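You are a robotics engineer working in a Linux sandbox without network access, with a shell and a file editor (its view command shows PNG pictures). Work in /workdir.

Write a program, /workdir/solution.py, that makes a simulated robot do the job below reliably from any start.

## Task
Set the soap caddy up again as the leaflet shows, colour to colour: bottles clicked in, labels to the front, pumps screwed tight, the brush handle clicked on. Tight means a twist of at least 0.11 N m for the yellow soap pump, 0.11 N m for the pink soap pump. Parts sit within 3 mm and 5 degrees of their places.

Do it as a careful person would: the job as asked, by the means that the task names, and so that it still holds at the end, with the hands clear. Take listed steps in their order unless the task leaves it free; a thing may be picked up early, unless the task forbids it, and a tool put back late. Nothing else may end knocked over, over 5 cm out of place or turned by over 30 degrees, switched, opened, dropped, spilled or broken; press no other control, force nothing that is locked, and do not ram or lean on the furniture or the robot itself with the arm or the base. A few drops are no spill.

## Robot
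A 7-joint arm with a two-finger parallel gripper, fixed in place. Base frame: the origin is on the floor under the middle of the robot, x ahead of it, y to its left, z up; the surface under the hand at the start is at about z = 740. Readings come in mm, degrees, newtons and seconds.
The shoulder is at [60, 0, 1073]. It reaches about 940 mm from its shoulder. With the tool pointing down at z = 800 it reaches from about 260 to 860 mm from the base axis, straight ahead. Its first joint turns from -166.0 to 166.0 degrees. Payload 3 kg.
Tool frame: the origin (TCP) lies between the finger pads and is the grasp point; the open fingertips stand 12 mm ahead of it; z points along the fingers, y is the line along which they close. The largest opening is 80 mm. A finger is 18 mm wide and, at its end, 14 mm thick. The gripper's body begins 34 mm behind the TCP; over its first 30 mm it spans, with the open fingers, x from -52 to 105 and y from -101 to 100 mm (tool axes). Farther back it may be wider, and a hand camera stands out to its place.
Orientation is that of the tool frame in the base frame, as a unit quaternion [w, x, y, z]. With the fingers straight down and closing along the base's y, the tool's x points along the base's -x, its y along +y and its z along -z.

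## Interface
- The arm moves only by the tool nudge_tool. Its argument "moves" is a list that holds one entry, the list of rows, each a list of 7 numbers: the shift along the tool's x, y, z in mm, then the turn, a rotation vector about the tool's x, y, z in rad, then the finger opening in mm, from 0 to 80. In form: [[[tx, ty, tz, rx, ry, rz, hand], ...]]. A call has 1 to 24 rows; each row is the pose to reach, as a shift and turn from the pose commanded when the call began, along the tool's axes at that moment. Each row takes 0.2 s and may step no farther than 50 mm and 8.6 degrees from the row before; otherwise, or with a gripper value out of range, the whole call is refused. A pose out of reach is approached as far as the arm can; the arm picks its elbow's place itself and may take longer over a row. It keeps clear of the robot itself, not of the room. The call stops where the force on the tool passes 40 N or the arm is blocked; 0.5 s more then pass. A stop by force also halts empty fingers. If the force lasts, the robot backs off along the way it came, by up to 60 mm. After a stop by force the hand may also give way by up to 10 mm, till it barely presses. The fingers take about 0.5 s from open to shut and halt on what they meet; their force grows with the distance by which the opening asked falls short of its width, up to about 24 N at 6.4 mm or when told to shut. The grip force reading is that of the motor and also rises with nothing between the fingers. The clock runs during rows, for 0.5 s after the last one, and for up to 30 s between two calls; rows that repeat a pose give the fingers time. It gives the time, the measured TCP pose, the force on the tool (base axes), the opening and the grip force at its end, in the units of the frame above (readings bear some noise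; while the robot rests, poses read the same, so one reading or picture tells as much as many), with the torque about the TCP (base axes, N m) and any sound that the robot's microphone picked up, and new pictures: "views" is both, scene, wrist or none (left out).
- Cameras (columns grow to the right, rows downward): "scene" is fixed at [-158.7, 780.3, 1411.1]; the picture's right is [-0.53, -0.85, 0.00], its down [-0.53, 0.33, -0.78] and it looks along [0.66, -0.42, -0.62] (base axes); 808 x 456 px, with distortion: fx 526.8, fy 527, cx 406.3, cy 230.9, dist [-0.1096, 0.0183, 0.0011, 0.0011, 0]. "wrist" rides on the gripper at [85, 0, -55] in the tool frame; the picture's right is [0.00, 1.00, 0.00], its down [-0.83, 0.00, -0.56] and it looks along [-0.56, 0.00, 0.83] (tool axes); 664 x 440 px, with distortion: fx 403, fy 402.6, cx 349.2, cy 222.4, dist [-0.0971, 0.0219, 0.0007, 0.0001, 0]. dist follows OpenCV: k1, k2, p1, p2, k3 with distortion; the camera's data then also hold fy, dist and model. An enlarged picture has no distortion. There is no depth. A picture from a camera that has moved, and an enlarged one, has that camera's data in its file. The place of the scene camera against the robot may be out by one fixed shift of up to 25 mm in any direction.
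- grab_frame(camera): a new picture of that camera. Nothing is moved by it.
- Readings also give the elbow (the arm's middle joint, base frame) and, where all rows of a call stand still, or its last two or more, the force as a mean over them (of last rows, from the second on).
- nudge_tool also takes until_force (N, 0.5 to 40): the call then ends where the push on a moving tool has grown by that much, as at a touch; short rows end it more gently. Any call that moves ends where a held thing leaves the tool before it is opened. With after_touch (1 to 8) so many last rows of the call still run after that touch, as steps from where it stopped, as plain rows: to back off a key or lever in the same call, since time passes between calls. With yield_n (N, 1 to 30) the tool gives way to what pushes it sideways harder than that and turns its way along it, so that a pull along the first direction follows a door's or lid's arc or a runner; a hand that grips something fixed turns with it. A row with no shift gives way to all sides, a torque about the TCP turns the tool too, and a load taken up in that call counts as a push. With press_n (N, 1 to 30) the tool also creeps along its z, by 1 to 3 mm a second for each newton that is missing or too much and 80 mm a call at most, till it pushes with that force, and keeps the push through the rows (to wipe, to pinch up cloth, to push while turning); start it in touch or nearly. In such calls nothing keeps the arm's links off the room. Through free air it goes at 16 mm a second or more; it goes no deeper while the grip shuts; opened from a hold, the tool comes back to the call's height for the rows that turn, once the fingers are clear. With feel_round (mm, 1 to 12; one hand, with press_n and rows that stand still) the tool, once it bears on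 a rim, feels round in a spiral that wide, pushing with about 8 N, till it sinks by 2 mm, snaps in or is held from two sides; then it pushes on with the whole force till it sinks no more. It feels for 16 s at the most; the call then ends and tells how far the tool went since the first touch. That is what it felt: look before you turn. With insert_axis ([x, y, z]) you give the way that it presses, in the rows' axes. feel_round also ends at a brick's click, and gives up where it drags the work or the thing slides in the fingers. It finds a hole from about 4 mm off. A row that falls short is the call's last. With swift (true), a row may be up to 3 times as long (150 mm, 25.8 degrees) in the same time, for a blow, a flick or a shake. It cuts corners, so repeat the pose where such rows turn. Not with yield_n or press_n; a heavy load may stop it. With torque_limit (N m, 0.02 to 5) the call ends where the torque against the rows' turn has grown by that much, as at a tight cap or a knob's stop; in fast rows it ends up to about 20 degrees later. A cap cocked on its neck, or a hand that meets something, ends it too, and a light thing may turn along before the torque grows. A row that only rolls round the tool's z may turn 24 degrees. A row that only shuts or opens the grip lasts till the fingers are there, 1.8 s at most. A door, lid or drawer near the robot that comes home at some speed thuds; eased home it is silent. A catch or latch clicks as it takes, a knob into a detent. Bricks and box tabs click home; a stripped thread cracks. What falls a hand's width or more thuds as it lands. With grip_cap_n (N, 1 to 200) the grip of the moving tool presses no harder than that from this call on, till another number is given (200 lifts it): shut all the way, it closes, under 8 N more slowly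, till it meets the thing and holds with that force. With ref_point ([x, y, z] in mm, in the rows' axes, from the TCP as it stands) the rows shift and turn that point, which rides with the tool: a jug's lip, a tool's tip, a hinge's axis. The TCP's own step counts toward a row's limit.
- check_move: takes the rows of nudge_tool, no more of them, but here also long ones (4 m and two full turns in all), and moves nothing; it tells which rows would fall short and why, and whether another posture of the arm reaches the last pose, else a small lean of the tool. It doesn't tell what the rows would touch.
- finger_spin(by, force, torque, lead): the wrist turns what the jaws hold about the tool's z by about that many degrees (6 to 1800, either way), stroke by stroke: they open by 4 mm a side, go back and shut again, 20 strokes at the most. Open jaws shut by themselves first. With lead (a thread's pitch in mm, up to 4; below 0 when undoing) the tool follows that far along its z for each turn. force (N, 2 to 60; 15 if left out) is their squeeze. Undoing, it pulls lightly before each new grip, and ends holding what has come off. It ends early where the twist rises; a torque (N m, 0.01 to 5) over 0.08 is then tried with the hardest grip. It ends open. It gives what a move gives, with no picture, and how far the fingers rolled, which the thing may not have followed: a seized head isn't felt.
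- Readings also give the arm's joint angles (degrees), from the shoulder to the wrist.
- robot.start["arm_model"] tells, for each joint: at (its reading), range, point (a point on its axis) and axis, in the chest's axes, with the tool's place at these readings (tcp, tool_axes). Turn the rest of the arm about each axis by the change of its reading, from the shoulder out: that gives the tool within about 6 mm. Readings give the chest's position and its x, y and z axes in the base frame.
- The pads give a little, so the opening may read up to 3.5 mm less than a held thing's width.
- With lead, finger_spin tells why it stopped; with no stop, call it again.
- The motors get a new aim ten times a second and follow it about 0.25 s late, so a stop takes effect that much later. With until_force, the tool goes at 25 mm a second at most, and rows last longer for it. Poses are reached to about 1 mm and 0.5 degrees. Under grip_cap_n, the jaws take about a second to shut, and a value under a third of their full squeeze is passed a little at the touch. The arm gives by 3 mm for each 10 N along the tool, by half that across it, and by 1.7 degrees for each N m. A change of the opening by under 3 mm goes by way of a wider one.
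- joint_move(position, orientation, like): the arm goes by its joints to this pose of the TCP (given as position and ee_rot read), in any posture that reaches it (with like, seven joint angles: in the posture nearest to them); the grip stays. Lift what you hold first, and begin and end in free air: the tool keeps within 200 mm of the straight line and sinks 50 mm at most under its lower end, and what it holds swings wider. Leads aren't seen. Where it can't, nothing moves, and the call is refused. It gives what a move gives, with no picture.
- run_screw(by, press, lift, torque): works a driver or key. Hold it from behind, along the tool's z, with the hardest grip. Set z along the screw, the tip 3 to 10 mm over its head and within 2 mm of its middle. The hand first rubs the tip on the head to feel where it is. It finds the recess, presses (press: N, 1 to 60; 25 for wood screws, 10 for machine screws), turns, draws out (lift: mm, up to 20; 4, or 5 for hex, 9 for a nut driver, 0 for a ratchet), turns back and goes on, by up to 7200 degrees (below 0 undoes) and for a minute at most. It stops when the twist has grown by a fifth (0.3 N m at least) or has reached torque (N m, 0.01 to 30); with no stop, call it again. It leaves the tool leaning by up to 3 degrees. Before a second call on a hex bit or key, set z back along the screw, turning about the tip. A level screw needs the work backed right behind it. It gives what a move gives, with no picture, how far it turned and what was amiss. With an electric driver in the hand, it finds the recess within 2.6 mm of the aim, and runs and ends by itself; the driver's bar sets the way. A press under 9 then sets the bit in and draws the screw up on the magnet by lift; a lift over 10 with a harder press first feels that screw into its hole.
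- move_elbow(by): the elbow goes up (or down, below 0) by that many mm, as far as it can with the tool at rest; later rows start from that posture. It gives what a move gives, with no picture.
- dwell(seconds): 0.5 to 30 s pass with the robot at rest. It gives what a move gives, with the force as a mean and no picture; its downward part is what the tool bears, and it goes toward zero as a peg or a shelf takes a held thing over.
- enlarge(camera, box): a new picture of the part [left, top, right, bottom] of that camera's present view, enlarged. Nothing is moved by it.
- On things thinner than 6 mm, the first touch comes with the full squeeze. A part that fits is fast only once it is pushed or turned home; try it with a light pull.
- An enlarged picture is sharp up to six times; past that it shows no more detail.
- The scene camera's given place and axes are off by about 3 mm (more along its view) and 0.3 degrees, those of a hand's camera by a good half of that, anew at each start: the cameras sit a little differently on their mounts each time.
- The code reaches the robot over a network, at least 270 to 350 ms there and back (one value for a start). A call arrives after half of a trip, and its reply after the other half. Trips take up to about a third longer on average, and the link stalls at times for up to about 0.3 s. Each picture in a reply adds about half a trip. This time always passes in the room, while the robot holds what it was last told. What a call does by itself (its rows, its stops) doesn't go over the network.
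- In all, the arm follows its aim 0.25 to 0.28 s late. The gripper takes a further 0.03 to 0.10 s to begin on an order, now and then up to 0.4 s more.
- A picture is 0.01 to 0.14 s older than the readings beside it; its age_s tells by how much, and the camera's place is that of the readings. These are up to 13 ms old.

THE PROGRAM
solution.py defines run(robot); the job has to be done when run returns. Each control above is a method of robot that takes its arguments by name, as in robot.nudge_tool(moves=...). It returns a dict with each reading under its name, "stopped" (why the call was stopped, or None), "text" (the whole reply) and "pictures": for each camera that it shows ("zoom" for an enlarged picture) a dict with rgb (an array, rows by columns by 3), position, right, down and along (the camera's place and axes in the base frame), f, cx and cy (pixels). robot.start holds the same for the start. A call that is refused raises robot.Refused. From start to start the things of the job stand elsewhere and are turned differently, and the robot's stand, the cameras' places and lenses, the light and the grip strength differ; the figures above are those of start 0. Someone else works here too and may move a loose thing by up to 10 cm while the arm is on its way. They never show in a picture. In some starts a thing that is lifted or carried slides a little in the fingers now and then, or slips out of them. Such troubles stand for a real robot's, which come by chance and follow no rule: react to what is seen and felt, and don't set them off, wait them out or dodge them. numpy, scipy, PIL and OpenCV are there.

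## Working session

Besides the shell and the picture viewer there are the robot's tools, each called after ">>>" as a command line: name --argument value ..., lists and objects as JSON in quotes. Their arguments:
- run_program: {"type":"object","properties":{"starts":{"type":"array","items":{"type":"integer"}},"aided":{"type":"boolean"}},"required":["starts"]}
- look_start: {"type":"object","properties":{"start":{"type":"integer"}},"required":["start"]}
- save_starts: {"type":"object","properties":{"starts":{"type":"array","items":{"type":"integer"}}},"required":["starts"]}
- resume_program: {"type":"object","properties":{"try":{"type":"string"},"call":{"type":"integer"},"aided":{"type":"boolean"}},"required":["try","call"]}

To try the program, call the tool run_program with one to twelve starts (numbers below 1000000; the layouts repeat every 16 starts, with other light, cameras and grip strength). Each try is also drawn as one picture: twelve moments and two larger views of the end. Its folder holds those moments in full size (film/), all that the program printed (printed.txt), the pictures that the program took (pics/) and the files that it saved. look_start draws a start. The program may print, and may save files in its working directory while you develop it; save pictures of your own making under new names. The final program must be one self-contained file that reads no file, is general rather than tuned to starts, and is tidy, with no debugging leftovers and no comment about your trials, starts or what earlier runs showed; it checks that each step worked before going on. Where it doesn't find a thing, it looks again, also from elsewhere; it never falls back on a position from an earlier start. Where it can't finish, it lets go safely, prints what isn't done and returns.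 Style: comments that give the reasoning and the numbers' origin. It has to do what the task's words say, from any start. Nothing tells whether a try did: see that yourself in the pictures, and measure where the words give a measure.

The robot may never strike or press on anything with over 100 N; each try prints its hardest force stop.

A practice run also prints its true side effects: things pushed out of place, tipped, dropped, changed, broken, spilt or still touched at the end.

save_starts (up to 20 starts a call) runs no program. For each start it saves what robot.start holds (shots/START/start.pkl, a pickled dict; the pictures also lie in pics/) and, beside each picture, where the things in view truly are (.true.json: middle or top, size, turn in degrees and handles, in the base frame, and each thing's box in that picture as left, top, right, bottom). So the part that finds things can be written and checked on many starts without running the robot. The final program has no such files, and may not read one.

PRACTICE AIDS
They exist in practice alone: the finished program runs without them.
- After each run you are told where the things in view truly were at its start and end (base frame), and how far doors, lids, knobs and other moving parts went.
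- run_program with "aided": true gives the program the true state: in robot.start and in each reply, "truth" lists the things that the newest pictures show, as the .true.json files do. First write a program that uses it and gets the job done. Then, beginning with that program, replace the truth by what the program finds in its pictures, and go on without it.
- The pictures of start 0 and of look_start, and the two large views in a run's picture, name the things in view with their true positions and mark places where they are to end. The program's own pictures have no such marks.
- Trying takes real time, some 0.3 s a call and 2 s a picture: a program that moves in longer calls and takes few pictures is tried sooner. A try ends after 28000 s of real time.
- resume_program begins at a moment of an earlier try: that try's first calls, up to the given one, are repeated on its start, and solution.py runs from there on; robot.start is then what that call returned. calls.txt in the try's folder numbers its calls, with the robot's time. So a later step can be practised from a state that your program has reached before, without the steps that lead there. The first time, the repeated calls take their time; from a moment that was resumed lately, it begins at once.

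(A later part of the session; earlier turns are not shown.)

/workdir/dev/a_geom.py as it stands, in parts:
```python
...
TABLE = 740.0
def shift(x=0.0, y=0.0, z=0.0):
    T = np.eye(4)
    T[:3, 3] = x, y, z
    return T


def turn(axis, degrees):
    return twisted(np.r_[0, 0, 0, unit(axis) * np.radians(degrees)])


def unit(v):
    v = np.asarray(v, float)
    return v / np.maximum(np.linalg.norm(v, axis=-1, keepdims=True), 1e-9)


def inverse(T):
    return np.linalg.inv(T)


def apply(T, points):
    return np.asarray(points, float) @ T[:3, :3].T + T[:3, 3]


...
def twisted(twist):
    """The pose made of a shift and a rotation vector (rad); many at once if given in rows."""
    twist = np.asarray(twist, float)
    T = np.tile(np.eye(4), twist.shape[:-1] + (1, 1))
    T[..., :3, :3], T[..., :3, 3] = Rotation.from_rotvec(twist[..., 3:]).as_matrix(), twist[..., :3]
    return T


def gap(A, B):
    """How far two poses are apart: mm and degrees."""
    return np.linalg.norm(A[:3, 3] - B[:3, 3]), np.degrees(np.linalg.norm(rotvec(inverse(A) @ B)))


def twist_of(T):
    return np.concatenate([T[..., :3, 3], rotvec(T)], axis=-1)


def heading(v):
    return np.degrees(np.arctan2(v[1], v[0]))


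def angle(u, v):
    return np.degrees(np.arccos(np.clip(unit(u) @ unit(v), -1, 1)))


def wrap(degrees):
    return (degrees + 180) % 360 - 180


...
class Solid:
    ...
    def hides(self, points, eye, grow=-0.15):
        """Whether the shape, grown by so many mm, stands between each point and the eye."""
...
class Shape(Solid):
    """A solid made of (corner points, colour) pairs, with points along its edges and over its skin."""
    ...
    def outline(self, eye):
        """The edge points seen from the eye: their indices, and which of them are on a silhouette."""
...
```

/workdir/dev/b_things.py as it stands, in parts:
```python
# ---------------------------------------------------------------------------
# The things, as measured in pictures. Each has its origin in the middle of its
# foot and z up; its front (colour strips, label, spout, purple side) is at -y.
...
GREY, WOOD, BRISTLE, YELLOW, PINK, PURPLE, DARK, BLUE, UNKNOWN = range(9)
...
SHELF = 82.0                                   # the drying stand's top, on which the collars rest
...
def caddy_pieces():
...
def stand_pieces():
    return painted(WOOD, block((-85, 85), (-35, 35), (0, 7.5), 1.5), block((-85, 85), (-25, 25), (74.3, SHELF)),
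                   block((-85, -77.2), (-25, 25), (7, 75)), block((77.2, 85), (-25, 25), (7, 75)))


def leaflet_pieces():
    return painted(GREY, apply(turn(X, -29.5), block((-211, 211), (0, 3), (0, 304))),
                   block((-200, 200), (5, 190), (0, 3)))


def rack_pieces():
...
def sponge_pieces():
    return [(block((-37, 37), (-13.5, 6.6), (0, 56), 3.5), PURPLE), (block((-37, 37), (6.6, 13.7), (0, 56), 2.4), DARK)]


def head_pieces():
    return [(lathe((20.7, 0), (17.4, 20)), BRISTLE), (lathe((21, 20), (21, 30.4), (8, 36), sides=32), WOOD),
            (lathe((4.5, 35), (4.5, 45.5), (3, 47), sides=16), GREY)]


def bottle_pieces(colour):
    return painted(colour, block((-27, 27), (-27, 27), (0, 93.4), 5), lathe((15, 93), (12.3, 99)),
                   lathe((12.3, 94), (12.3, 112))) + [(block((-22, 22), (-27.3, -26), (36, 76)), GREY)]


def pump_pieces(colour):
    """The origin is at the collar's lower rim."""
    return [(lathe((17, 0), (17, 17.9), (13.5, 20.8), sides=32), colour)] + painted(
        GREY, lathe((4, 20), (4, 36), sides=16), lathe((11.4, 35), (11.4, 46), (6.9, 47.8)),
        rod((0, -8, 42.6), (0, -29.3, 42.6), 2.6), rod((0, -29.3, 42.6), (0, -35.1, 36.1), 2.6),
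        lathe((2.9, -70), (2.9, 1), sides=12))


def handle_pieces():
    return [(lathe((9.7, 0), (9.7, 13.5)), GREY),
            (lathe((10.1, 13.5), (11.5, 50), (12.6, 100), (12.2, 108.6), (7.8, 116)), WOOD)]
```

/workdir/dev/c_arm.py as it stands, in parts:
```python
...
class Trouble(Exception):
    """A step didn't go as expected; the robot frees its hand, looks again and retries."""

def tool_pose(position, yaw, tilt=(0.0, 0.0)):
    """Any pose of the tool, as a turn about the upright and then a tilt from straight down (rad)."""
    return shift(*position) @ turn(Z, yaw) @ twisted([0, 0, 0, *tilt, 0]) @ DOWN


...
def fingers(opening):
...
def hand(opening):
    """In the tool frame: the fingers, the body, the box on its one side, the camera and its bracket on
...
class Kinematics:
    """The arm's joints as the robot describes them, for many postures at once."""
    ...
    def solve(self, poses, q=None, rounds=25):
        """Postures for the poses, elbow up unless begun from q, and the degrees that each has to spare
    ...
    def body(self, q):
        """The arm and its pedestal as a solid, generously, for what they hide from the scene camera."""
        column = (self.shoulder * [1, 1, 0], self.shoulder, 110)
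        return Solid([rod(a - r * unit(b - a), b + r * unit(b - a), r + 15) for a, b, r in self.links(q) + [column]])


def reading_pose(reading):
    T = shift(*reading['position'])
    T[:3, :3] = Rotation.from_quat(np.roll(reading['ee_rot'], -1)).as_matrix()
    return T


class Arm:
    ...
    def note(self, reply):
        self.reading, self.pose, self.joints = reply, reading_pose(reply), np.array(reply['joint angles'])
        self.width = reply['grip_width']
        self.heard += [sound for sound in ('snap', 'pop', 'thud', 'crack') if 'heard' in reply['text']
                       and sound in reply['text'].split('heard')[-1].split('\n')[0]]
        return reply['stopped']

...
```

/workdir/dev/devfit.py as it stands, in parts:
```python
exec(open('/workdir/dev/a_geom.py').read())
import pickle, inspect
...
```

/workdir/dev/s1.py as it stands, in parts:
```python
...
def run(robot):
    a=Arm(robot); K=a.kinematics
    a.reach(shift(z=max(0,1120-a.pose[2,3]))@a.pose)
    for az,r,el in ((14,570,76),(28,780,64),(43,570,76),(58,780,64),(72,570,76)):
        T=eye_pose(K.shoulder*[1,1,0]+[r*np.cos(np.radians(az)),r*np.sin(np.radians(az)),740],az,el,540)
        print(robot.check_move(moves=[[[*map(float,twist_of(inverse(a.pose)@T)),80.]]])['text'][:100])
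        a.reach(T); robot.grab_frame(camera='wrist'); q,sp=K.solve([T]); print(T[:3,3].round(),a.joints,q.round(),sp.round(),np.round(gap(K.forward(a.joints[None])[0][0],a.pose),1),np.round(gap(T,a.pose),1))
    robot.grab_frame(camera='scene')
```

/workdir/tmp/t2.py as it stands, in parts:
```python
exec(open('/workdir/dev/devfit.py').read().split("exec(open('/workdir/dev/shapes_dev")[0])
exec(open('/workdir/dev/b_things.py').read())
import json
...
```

```bash
cd /workdir; export OMP_NUM_THREADS=1 OPENBLAS_NUM_THREADS=1; cat > dev/d_vision.py <<'E'


# ---------------------------------------------------------------------------
# Seeing: colours say roughly where a thing is, its edges say exactly
# ---------------------------------------------------------------------------

# Hues as (log red/green, log blue/green), counted from the blue table's, which takes out a camera's cast.
TABLE_HUE = np.array([-0.19, 0.19])
HUES = [(BLUE, 0, 0), (BLUE, -0.05, 0.06), (GREY, 0.13, -0.13), (GREY, 0.2, -0.2), (BRISTLE, 0.22, -0.4),
        (WOOD, 0.37, -0.44), (WOOD, 0.44, -0.62), (YELLOW, 0.29, -0.68), (YELLOW, 0.37, -1.0),
        (PINK, 0.44, -0.08), (PINK, 0.66, 0), (PURPLE, 0.42, 0.42), (DARK, 0.24, 0.19)]

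# What a pixel's colour (column) says for a surface of some colour (row) being there. Kindred colours,
# and the colours that steel mirrors, count neither way.
AGREEMENT = np.full((UNKNOWN + 1, UNKNOWN + 1), -0.6, np.float32)
AGREEMENT[:, BLUE], AGREEMENT[:, UNKNOWN] = -1, 0
for _a, _b in ((WOOD, BRISTLE), (WOOD, YELLOW), (BRISTLE, YELLOW), (BRISTLE, GREY), (PURPLE, DARK)):
    AGREEMENT[_a, _b] = AGREEMENT[_b, _a] = 0
AGREEMENT[range(BLUE), range(BLUE)] = 1

_k = np.arange(110) + 0.5                      # directions spread evenly over the sphere (golden angle)
DIRECTIONS = np.c_[np.sqrt(1 - (1 - _k / 55) ** 2)[:, None] * np.c_[np.cos(2.39996 * _k), np.sin(2.39996 * _k)],
                   1 - _k / 55]
CUBE_TURNS = twisted(np.c_[np.zeros((24, 3)), Rotation.create_group('O').as_rotvec()])

# How far a pose may be off, as shifts (mm) and turns (rad) along and about three axes.
STANDING = np.array([1, 1, 0, 0, 0, 1])
TUMBLED = np.ones(6)


class Camera:
    """Keeps the correction of a camera's given place, and how far off that is said to be."""

    def __init__(self, mm, degrees):
        self.correction, self.doubt = np.eye(4), np.repeat([mm, np.radians(degrees)], 3)


class View:
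    """A picture without distortion, its pixels sorted by colour, and the robot's parts that are in it."""

    def __init__(self, picture, camera, robot_parts):
        self.camera, self.robot_parts = camera, robot_parts
        self.given = shift(*picture['position'])
        self.given[:3, :3] = Rotation.from_matrix(np.c_[picture['right'], picture['down'], picture['along']]).as_matrix()
        self.f = picture['f']
        self.K = np.array([[self.f, 0, picture['cx']], [0, picture.get('fy', self.f), picture['cy']], [0, 0, 1]])
        rgb = cv2.undistort(picture['rgb'].astype(np.float32), self.K, np.array(picture.get('dist', [0.0] * 5)))
        rgb = cv2.GaussianBlur(rgb, (0, 0), 0.7)
        self.size = np.array(rgb.shape[1::-1])
        self.light = np.log(rgb + 20)          # so that an edge counts alike in light and shade
        hue = np.log((rgb[..., ::2] + 4) / (rgb[..., 1:2] + 4))
        table = np.linalg.norm(hue - TABLE_HUE, axis=2) < 0.11
        hue -= np.median(hue[table], axis=0) if table.mean() > 0.03 else TABLE_HUE
        nearest = np.argmin([(hue[..., 0] - r) ** 2 + (hue[..., 1] - b) ** 2 for _, r, b in HUES], axis=0)
        self.colours = np.array([colour for colour, _, _ in HUES], np.uint8)[nearest]
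        for solid, pose in robot_parts:
            self.colours[self.cover(solid, pose, 2)] = UNKNOWN

    @property
    def pose(self):
        return self.given @ self.camera.correction

    def project(self, points):
        """Pixel places; points behind the camera land far outside the picture."""
        p = apply(inverse(self.pose), points) @ self.K.T
        return p[..., :2] / np.maximum(p[..., 2:], 1e-3)

    def rays(self, pixels):
        return (pixels - self.K[:2, 2]) / np.diag(self.K)[:2] @ self.pose[:3, :2].T + self.pose[:3, 2]

    def at_height(self, pixels, z):
        rays, eye = self.rays(pixels), self.pose[:3, 3]
        return eye + rays * ((z - eye[2]) / np.minimum(rays[..., 2], -0.02))[..., None]

    def cover(self, solid, pose, grow):
        """The pixels that a solid covers, and so many more all round."""
        mask = np.zeros(self.size[::-1], np.uint8)
        for hull in solid.hulls:
            corners = apply(pose, hull.points[hull.vertices])
            corners = corners[apply(inverse(self.pose), corners)[:, 2] > 10]
            if len(corners) > 2:
                cv2.fillConvexPoly(mask, cv2.convexHull(self.project(corners).round().astype(np.int32)), 1)
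        return cv2.dilate(mask, np.ones((2 * grow + 1,) * 2, np.uint8)) > 0

    def shows(self, points, others):
        """Which points are in the picture and not behind the robot or one of the other things."""
        pixels = self.project(points)
        shown = ((pixels > 3) & (pixels < self.size - 4)).all(1)
        for solid, pose in self.robot_parts + [(other.shape, other.pose) for other in others]:
            back = inverse(pose)
            shown[shown] = ~solid.hides(apply(back, points[shown]), apply(back, self.pose[:3, 3]), grow=0.4)
        return shown

    def unexplained(self, others, table):
        """The colours, with UNKNOWN wherever the other things account for them or the room begins."""
        colours = self.colours.copy()
        for other in others:
            alike = np.isin(colours, other.shape.colours) | (other.printed & (colours != BLUE))
            colours[alike & self.cover(other.shape, other.pose, 2)] = UNKNOWN
        if table is not None:
            grid = np.dstack(np.meshgrid(*(np.arange(2, n, 4) for n in self.size)))
            outside = (~table.holds(self.at_height(grid, TABLE))).astype(np.uint8)
            colours[cv2.resize(outside, tuple(self.size), interpolation=cv2.INTER_NEAREST) > 0] = UNKNOWN
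        colours[[0, -1]] = colours[:, [0, -1]] = UNKNOWN
        return colours


class TableTop:
    """The part of the table that some views show, on a grid of 5 mm."""
    CELL, HALF = 5, 300

    def __init__(self, views):
        x = (np.arange(2 * self.HALF) - self.HALF) * self.CELL
        self.points = np.dstack([*np.meshgrid(x, x, indexing='ij'), np.full((len(x),) * 2, TABLE)])
        blue = np.zeros(self.points.shape[:2], np.uint8)
        for view in views:
            u, v = view.project(self.points).clip(-9, 9999).astype(np.float32).transpose(2, 0, 1)
            blue |= cv2.remap((view.colours == BLUE).astype(np.uint8), u, v, cv2.INTER_NEAREST)
        blue = cv2.morphologyEx(blue, cv2.MORPH_OPEN, np.ones((5, 5), np.uint8))
        outlines = cv2.findContours(blue, cv2.RETR_EXTERNAL, cv2.CHAIN_APPROX_SIMPLE)[0]
        if not outlines:
            raise Trouble('the table is not in view')
        self.seen = blue > 0
        self.inside = cv2.fillConvexPoly(np.zeros_like(blue), cv2.convexHull(max(outlines, key=cv2.contourArea)), 1)
        self.to_edge = cv2.distanceTransform(self.inside, cv2.DIST_L2, 3) * self.CELL

    def holds(self, points, margin=0):
        i = (points[..., :2] / self.CELL + self.HALF + 0.5).clip(0, 2 * self.HALF - 1).astype(int)
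        return self.to_edge[i[..., 0], i[..., 1]] > margin


class Marks:
    """Points on a shape, and a halo of points 5 mm round it, each weighted by how much it shows from each
    direction. A pose scores near 1 where the points have the shape's colours and the halo has not."""

    def __init__(self, shape, count=260):
        pick = np.linspace(0, len(shape.skin) - 1, count).astype(int)
        skin, normals, colours = shape.skin[pick], shape.skin_normal[pick], shape.skin_colour[pick]
        halo, weights = skin + (5 + shape.radius / 25) * normals, []
        for d in DIRECTIONS:
            eye = shape.middle + 20 * shape.radius * d
            facing = np.maximum(normals @ d, 0) * ~shape.hides(skin + 0.5 * normals, eye)
            beside = ~shape.hides(halo + 3 * shape.radius * unit(halo - eye), eye, grow=2)
            weights.append(np.r_[facing, beside * 0.6 * facing.sum() / max(1, beside.sum())])
        self.weights = (np.array(weights) / np.array(weights)[:, :count].sum(1).mean()).astype(np.float32)
        self.points = np.c_[np.vstack([skin, halo]), np.ones(2 * count)].T.astype(np.float32)
        self.says = np.vstack([AGREEMENT[colours], -np.maximum(AGREEMENT[colours], 0)]).ravel()
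        self.rows = np.arange(2 * count) * AGREEMENT.shape[1]

    def score(self, poses, view, colours):
        seen = inverse(view.pose) @ poses
        p = (view.K @ seen[:, :3]).astype(np.float32) @ self.points
        depth = np.maximum(p[:, 2], 1e-3)
        u, v = ((p[:, i] / depth + 0.5).clip(0, view.size[i] - 1).astype(np.int32) for i in (0, 1))
        to_eye = -np.einsum('nji,nj->ni', seen[:, :3, :3], seen[:, :3, 3])
        weights = self.weights[(to_eye @ DIRECTIONS.T).argmax(1)]
        return (weights * self.says[self.rows + colours[v, u]]).sum(1)


class Evidence:
    """What some views say of one thing, given where the others are."""

    def __init__(self, thing, views, others, table):
        self.thing, self.views, self.table = thing, views, table
        self.colours = [view.unexplained(others, table) for view in views]
        self.random = np.random.default_rng(len(others))

    def score(self, poses):
        return sum(self.thing.marks.score(np.asarray(poses), *pair) for pair in zip(self.views, self.colours))

    def guesses(self, count, height=None):
        """Poses that each put a point of the thing's main colour on a pixel of that colour: upright with
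        the origin at a given height, or else turned any way, on the table or on something low."""
        shape, random, found = self.thing.shape, self.random, [np.zeros((0, 4, 4))]
        main = shape.skin[shape.skin_colour == self.thing.colour]
        for view, colours in zip(self.views, self.colours):
            pixels = np.argwhere(colours == self.thing.colour)[:, ::-1]
            if len(pixels) < 8:
                continue
            n = count // len(self.views)
            poses = twisted(np.c_[np.zeros((n, 5)), random.uniform(0, 2 * np.pi, n)])
            if height is None:
                poses[::2] = poses[::2] @ CUBE_TURNS[random.integers(24, size=len(poses[::2]))]
                poses[1::2, :3, :3] = Rotation.random(n // 2, random_state=random).as_matrix()
                poses[:, 2, 3] = TABLE - self.lowest(poses) + random.choice([0, 0, 15, 40], n)
            else:
                poses[:, 2, 3] = height
            points = np.einsum('nij,nj->ni', poses[:, :3, :3], random.choice(main, n)) + poses[:, :3, 3]
            poses[:, :3, 3] += view.at_height(random.choice(pixels, n), points[:, 2]) - points
            found.append(poses)
        poses = np.vstack(found)
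        return poses if self.table is None else poses[self.table.holds(poses[:, :3, 3])]

    def lowest(self, poses):
        return (poses[:, 2, :3] @ self.thing.shape.corners[::3].T).min(1) + poses[:, 2, 3]

    def climb(self, poses, freedom, mm=12.0, keep=40, axes=np.eye(3)):
        """Improves the best poses by ever smaller random steps along and about the free axes."""
        shape, scores = self.thing.shape, self.score(poses)
        best = np.argsort(-scores)[:keep]
        poses, scores = poses[best], scores[best]
        for step in np.geomspace(mm, 0.6, 14):
            twists = self.random.normal(size=(len(poses), 14, 6)) * freedom * self.random.integers(2, size=(14, 6))
            twists *= np.repeat([step, step / self.thing.lever], 3)
            steps = twisted((twists.reshape(-1, 3) @ axes.T).reshape(twists.shape))
            middles = (poses[:, :3, :3] @ shape.middle + poses[:, :3, 3])[:, None, :, None]
            steps[..., :3, 3:] += middles - steps[..., :3, :3] @ middles
            tried = (steps @ poses[:, None]).reshape(-1, 4, 4)
            if freedom[2]:
                tried[:, 2, 3] += np.maximum(0, TABLE - self.lowest(tried))
            tried = np.concatenate([poses[:, None], tried.reshape(len(poses), -1, 4, 4)], axis=1)
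            got = self.score(tried.reshape(-1, 4, 4)).reshape(len(poses), -1)
            poses, scores = tried[np.arange(len(poses)), got.argmax(1)], got.max(1)
            best = np.argsort(-scores)[:max(6, int(0.85 * len(poses)))]
            poses, scores = poses[best], scores[best]
        return poses[0], scores[0]

    def which_way(self, pose):
        """Of the poses that give the same outline, the one whose colours fit, and its lead over the next."""
        poses = pose @ self.thing.lookalikes
        scores = self.score(poses)
        best = poses[scores.argmax()]
        rivals = [s for s, other in zip(scores, poses) if gap(best, other)[1] > 50]
        return best, scores.max() - max(rivals, default=-np.inf)


class Edges:
    """The edges that a thing should show in a view, and how far off the picture's nearest edges are."""
    STEPS = np.linspace(-2, 2, 25)

    def __init__(self, thing, view, others, reach):
        shape, eye = thing.shape, view.pose[:3, 3]
        seen, rim = shape.outline(apply(inverse(thing.pose), eye))
        points = apply(thing.pose, shape.edge[seen])
        across = np.cross(unit(points - eye), shape.edge_along[seen] @ thing.pose[:3, :3].T)
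        length = shape.edge_length[seen] * np.linalg.norm(across, axis=1)
        keep = length > 0.3
        keep[keep] = view.shows((points + 1.5 * unit(eye - points))[keep], others)
        self.points, self.across, self.length, self.rim = points[keep], unit(across[keep]), length[keep], rim[keep]
        self.pixel = np.linalg.norm(self.points - eye, axis=1) / view.f
        self.reach = np.maximum(reach, 0.8 * self.pixel)
        self.off = self.strength = np.zeros(len(self.points))
        if not keep.any():
            return
        offsets = self.reach[:, None] * self.STEPS
        pixels = view.project(self.points[:, None] + offsets[..., None] * self.across[:, None]).astype(np.float32)
        profile = cv2.remap(view.light, pixels, None, cv2.INTER_CUBIC, borderMode=cv2.BORDER_REPLICATE)
        spacing = offsets[:, 1] - offsets[:, 0]
        slope = np.linalg.norm(np.gradient(profile, axis=1), axis=2) * (self.pixel / spacing)[:, None]
        before, here, after = slope[:, :-2], slope[:, 1:-1], slope[:, 2:]
        merit = ((here >= before) & (here > after)) * np.sqrt(here) * np.exp(-self.STEPS[1:-1] ** 2 / 2)
        at = np.arange(len(merit)), merit.argmax(1)
        vertex = (after - before)[at] / np.maximum(2 * (2 * here - before - after)[at], 1e-9)
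        self.off = offsets[:, 1:-1][at] + vertex.clip(-0.5, 0.5) * spacing
        # Grain and the table's mottling make steps of up to 3 % a pixel.
        self.strength = (merit[at] > 0) * ((here[at] - 0.03) / 0.12).clip(0, 1)

    def motion(self, frame):
        """How the edges move across themselves for a shift and turn in some frame."""
        return np.c_[self.across @ frame[:3, :3], np.cross(self.points - frame[:3, 3], self.across) @ frame[:3, :3]]


def fit(doubts, views, others, cameras=(), reaches=(2.5, 1.8, 1.2, 0.8, 0.5, 0.4), frame=None):
    """Moves things, and corrects cameras, till the edges match. doubts gives each thing's leeway as shifts
    and turns, along the base's axes at its middle or else in the frame given."""
    things = list(doubts)
    leeway = np.maximum(np.concatenate([doubts[t] for t in things] + [c.doubt for c in cameras]), 1e-6)
    moved = np.concatenate([np.zeros(6 * len(things))] + [twist_of(c.correction) for c in cameras])
    for reach in reaches:
        frames = [shift(*t.middle) if frame is None else frame for t in things]
        rows, found = [], []
        for (i, thing), view in itertools.product(enumerate(things), views):
            edges = Edges(thing, view, [t for t in [*things, *others] if t is not thing], reach)
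            row = np.zeros((len(edges.off), len(leeway)))
            row[:, 6 * i:6 * i + 6] = edges.motion(frames[i])
            if view.camera in cameras:
                k = 6 * (len(things) + cameras.index(view.camera))
                row[:, k:k + 6] = -edges.motion(view.pose)
            # An edge is good to 0.4 pixels and a model to 0.2 mm; errors repeat along 10 mm of an edge.
            weight = edges.strength * edges.length / 10 / ((0.4 * edges.pixel) ** 2 + 0.2 ** 2)
            rows.append(row * leeway)
            found.append(np.c_[edges.off, weight, edges.reach])
        J, (off, weight, scale) = np.vstack(rows), np.vstack(found).T
        x = np.zeros(len(leeway))
        for tolerance in (2, 1, 0.7, 0.5, 0.5):
            W = weight / (1 + ((off - J @ x) / (tolerance * scale)) ** 2) ** 2
            x = np.linalg.solve(J.T @ (J * W[:, None]) + np.eye(len(x)), J.T @ (W * off) - moved / leeway)
        moved += x * leeway
        steps = twisted((x * leeway).reshape(-1, 6))
        for thing, F, step in zip(things, frames, steps):
            thing.pose = F @ step @ inverse(F) @ thing.pose
        for camera, step in zip(cameras, steps[len(things):]):
            camera.correction = camera.correction @ step


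def support(thing, views, others):
    """How well views bear out a thing's pose: the share of its skin that has the right colour, the share of
    its outline that has an edge, and how much of it they show (1 for one full view)."""
    shape, shown, agreed, lengths = thing.shape, 0.0, np.zeros(2), np.zeros(2)
    pick = slice(None, None, max(1, len(shape.skin) // 400))
    for view in views:
        eye = apply(inverse(thing.pose), view.pose[:3, 3])
        skin = shape.skin[pick] + 0.8 * shape.skin_normal[pick]
        area = np.maximum((shape.skin_normal[pick] * unit(eye - skin)).sum(1), 0) * ~shape.hides(skin, eye)
        seen = (area > 0) & view.shows(apply(thing.pose, skin), others)
        u, v = view.project(apply(thing.pose, shape.skin[pick][seen])).round().astype(int).T
        says = AGREEMENT[shape.skin_colour[pick][seen], view.colours[v.clip(0, view.size[1] - 1),
                                                                     u.clip(0, view.size[0] - 1)]]
        shown += area[seen].sum() / max(area.sum(), 1e-6)
        agreed += area[seen] @ np.c_[says >= 0, np.ones(len(says))]
        edges = Edges(thing, view, others, 0.8)
        matched = (edges.strength > 0.1) & (np.abs(edges.off) < np.maximum(0.8, edges.pixel))
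        lengths += (edges.length * edges.rim) @ np.c_[matched, np.ones(len(matched))]
    return agreed[0] / max(agreed[1], 1e-6), lengths[0] / max(lengths[1], 1e-6), shown
E
cat > dev/e_thing.py <<'E'


# ---------------------------------------------------------------------------
# What is known of each thing, and the ways to hold it
# ---------------------------------------------------------------------------

def turns(count):
    return np.array([turn(Z, k * 360 / count) for k in range(count)])


class Thing:
    """colour is the one to search for; lookalikes are the turns that leave its outline much the same;
    same are those that change nothing; heights are the levels at which its origin stands upright."""

    def __init__(self, name, pieces, colour, lookalikes=1, same=1, heights=(TABLE,), spacing=3.0, printed=False):
        self.name, self.shape, self.colour, self.printed = name, Shape(pieces, spacing), colour, printed
        self.marks, self.heights = Marks(self.shape), heights
        self.lookalikes, self.same = turns(lookalikes), turns(same)
        self.lever = 0.7 * self.shape.radius
        self.pose = None

    @property
    def middle(self):
        return apply(self.pose, self.shape.middle)

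    @property
    def upright(self):
        return angle(self.pose[:3, 2], Z) < 6


class Things:
    def __init__(self):
        self.leaflet = Thing('leaflet', leaflet_pieces(), GREY, spacing=8, printed=True)
        self.caddy = Thing('caddy', caddy_pieces(), GREY, lookalikes=2)
        self.stand = Thing('drying stand', stand_pieces(), WOOD, same=2)
        self.sponge = Thing('sponge', sponge_pieces(), PURPLE, lookalikes=2)
        self.head = Thing('brush head', head_pieces(), WOOD, same=24)
        self.handle = Thing('brush handle', handle_pieces(), WOOD, same=24, heights=(TABLE + 8,))
        self.rack = Thing('rack', rack_pieces(), GREY, same=2, spacing=2)
        self.bottles, self.pumps = {}, {}
        for colour, word in ((YELLOW, 'yellow'), (PINK, 'pink')):
            self.bottles[colour] = Thing(word + ' bottle', bottle_pieces(colour), colour, lookalikes=4)
            self.pumps[colour] = Thing(word + ' pump', pump_pieces(colour), colour, lookalikes=36,
                                       heights=(TABLE + SHELF,), spacing=2)
        # Large and plainly coloured things come first: what they account for can't mislead the later ones.
        self.all = [self.leaflet, self.caddy, *self.bottles.values(), self.sponge, self.stand, *self.pumps.values(),
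                    self.handle, self.head, self.rack]

    def others(self, *but):
        return [thing for thing in self.all if thing.pose is not None and thing not in but]
E
cat > dev/dev.py <<'E'
import glob,pickle,time,json,sys,os
def src(*names): return ''.join(open('/workdir/dev/%s.py'%n).read() for n in names)
def unpack(rep):
    rep=dict(rep)
    if rep.get('pictures'): rep['pictures']={k:dict(p,rgb=cv2.imdecode(np.frombuffer(p['rgb'],np.uint8),1)) for k,p in rep['pictures'].items()}
    return rep
def load(pat): return [(n,k,unpack(r)) for n,k,r in pickle.load(open(sorted(glob.glob('/workdir/runs/%s/log.pkl'%pat))[-1],'rb'))]
PAL=[(170,170,170),(30,100,190),(140,210,220),(0,230,255),(180,105,255),(200,0,130),(60,0,50),(140,80,30),(0,0,0)]
def rgb(v): return (np.exp(v.light)-20).clip(0,255).astype('uint8')[...,::-1].copy()
def draw(v,things,scale=1,reach=0.8):
    im=cv2.resize(rgb(v),None,fx=scale,fy=scale)
    for t in things:
        e=Edges(t,v,[o for o in things if o is not t],reach)
        for (a,b),s,o,px in zip((v.project(e.points)+.5)*scale-.5,e.strength,e.off,e.pixel):
            cv2.circle(im,(int(round(a*8)),int(round(b*8))),6,(0,255,0) if s>0.1 and abs(o)<max(.8,px) else (0,0,255),-1,cv2.LINE_AA,3)
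    return im
def tile(ims,cols,name,maxw=2000):
    h=max(i.shape[0] for i in ims); w=max(i.shape[1] for i in ims)
    ims=[np.pad(i,((0,h-i.shape[0]),(0,w-i.shape[1]),(0,0))) for i in ims]
    while len(ims)%cols: ims.append(np.zeros_like(ims[0]))
    m=np.vstack([np.hstack(ims[r:r+cols]) for r in range(0,len(ims),cols)])
    if m.shape[1]>maxw: m=cv2.resize(m,None,fx=maxw/m.shape[1],fy=maxw/m.shape[1],interpolation=cv2.INTER_AREA)
    cv2.imwrite('/workdir/tmp/'+name,m)
NAMES={'soap caddy':'caddy','sponge rack':'rack','scouring sponge':'sponge','dish soap bottle':'yellow bottle','hand soap bottle':'pink bottle','yellow soap pump':'yellow pump','pink soap pump':'pink pump'}
def truths(log):
    out={}
    for n,k,r in log:
        for t in r.get('truth') or []: out[NAMES.get(t['name'],t['name'])]=t
    return out
def err(t,tr):
    if t.pose is None: return 'NONE'
    if t.name not in tr: return '(no truth) %s %.0f'%(t.middle.round(),heading(t.pose[:3,0]))
    q=tr[t.name]; m=t.middle
    if 'pump' in t.name: m=apply(t.pose,[0,-10,-11])
    dy=wrap((heading(t.pose[:3,0])-q['yaw'])*len(t.same))/len(t.same) if len(t.same)<9 else 0
    return 'd %s yaw %.1f tilt %.0f/%d'%((m-q['centre']).round(1),dy,angle(t.pose[:3,2],Z),q['tilt'])
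E
cat > tmp/t3.py <<'E'
exec(open('/workdir/dev/dev.py').read()); exec(src('a_geom','b_things','c_arm','d_vision','e_thing'))
np.set_printoptions(precision=2, suppress=True, linewidth=170)
t=time.time(); W=Things(); print('build',time.time()-t)
for st in sys.argv[1:]:
    log=load('024_start'+st); tr=truths(log); K=Kinematics(log[0][2]); wc,sc=Camera(2,.2),Camera(15,.3); views=[]
    for n,k,r in log:
        if 'position' in r: last=r
        if n=='grab_frame':
            if k['camera']=='wrist': views.append(View(r['pictures']['wrist'],wc,[(fingers(80),reading_pose(last))]))
            else: scene=View(r['pictures']['scene'],sc,[(K.body(np.array(last['joint angles'])),np.eye(4)),(hand(80),reading_pose(last))])
    table=TableTop(views)
    for th in W.all: th.pose=None
    for th in W.all:
        t=time.time(); o=W.others(th); E=Evidence(th,views,o,None if th.printed else table)
        g=np.vstack([E.guesses(2500,h) for h in th.heights]); th.pose,s=E.climb(g,STANDING,mm=th.shape.radius/5); th.pose,lead=E.which_way(th.pose); e0=err(th,tr); t1=time.time()-t
        fit({th:STANDING*np.repeat([10,.2],3)},views,o)
        print('%s %-14s s %.2f lead %.2f'%(st,th.name,s,lead),e0,'->',err(th,tr),np.round(support(th,views,o),2),'%.1f %.1f'%(t1,time.time()-t-t1))
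    tile([draw(v,W.others()) for v in views+[scene]]+[np.array(PAL,np.uint8)[v.colours] for v in (views[1],views[3],scene)],3,'s%s.png'%st)
E
python tmp/t3.py 96
```

```text
build 2.762432813644409Traceback (most recent call last):
  File "/workdir/tmp/t3.py", line 15, in <module>
    g=np.vstack([E.guesses(2500,h) for h in th.heights]); th.pose,s=E.climb(g,STANDING,mm=th.shape.radius/5); th.pose,lead=E.which_way(th.pose); e0=err(th,tr); t1=time.time()-t
                                                                    ~~~~~~~^^^^^^^^^^^^^^^^^^^^^^^^^^^^^^^^^
  File "<string>", line 721, in climb
  File "<string>", line 48, in twisted
  File "scipy/spatial/transform/_rotation.pyx", line 1280, in scipy.spatial.transform._rotation.Rotation.from_rotvec
ValueError: Expected `rot_vec` to have shape (3,) or (N, 3), got (40, 14, 3)
```

View /workdir/tmp/s96.png

```text
The path /workdir/tmp/s96.png does not exist. Please provide a valid path.
```

```bash
cd /workdir; export OMP_NUM_THREADS=1 OPENBLAS_NUM_THREADS=1; python - <<'E'
s=open('dev/a_geom.py').read()
s=s.replace('''    T = np.tile(np.eye(4), twist.shape[:-1] + (1, 1))
    T[..., :3, :3], T[..., :3, 3] = Rotation.from_rotvec(twist[..., 3:]).as_matrix(), twist[..., :3]
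    return T
''','''    rows = twist.reshape(-1, 6)
    T = np.tile(np.eye(4), (len(rows), 1, 1))
    T[:, :3, :3], T[:, :3, 3] = Rotation.from_rotvec(rows[:, 3:]).as_matrix(), rows[:, :3]
    return T.reshape(twist.shape[:-1] + (4, 4))
''')
open('dev/a_geom.py','w').write(s)
E
python tmp/t3.py 96
```

```text
build 3.2455320358276367
96 leaflet        s 1.78 lead inf (no truth) [747. 659. 872.] -48 -> (no truth) [750. 657. 872.] -47 [0.89 0.85 1.24] 0.5 0.1
96 caddy          s 6.06 lead 1.45 d [-0.5  3.1  1. ] yaw -0.4 tilt 0/0 -> d [0.2 2.1 1. ] yaw -0.3 tilt 0/0 [0.98 0.93 4.46] 0.5 0.6
96 yellow bottle  s 1.52 lead 0.50 d [5.  2.7 0. ] yaw 3.6 tilt 0/0 -> d [ 2.8  1.6 -0. ] yaw 1.0 tilt 0/0 [0.92 0.97 3.  ] 0.5 0.1
96 pink bottle    s 1.85 lead 0.36 d [ 0.2 -0.3 -0. ] yaw 3.4 tilt 0/0 -> d [ 0.8  0.3 -0. ] yaw 0.8 tilt 0/0 [0.92 0.98 2.55] 0.5 0.1
96 sponge         s 2.27 lead 1.57 d [1.3 1.5 0. ] yaw 1.0 tilt 0/0 -> d [ 1.2  2.4 -0. ] yaw 0.1 tilt 0/0 [0.98 0.98 2.86] 0.4 0.1
96 drying stand   s 2.89 lead inf d [ 0.2 -1.6  0. ] yaw -0.5 tilt 0/0 -> d [-0.6  1.6 -0. ] yaw -0.5 tilt 0/0 [0.94 0.97 2.75] 0.7 0.3
96 yellow pump    s 1.17 lead 0.16 d [17.5 -0.5  0. ] yaw 132.1 tilt 0/0 -> d [17.8 -0.4 -0. ] yaw 131.2 tilt 0/0 [0.8  0.76 1.81] 0.5 0.1
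96 pink pump      s 1.30 lead 0.08 d [0.2 1.7 0. ] yaw -1.8 tilt 0/0 -> d [-0.4  1.7  0. ] yaw -0.5 tilt 0/0 [0.91 0.99 1.89] 0.4 0.2
96 brush handle   s 0.20 lead inf d [-2.1  0.9  0. ] yaw 0.0 tilt 0/0 -> d [-2.2  1.8 -0. ] yaw 0.0 tilt 0/0 [0.9  0.98 2.22] 0.8 0.1
96 brush head     s 2.37 lead inf d [-0.9  0.5  0.5] yaw 0.0 tilt 0/0 -> d [ 0.5 -0.3  0.5] yaw 0.0 tilt 0/0 [0.93 1.   3.  ] 0.6 0.1
96 rack           s 5.48 lead inf d [-0.4  0.3 -0.2] yaw 1.2 tilt 0/0 -> d [ 0.1  0.8 -0.3] yaw 0.2 tilt 0/0 [0.96 0.94 4.25] 0.6 0.4
```

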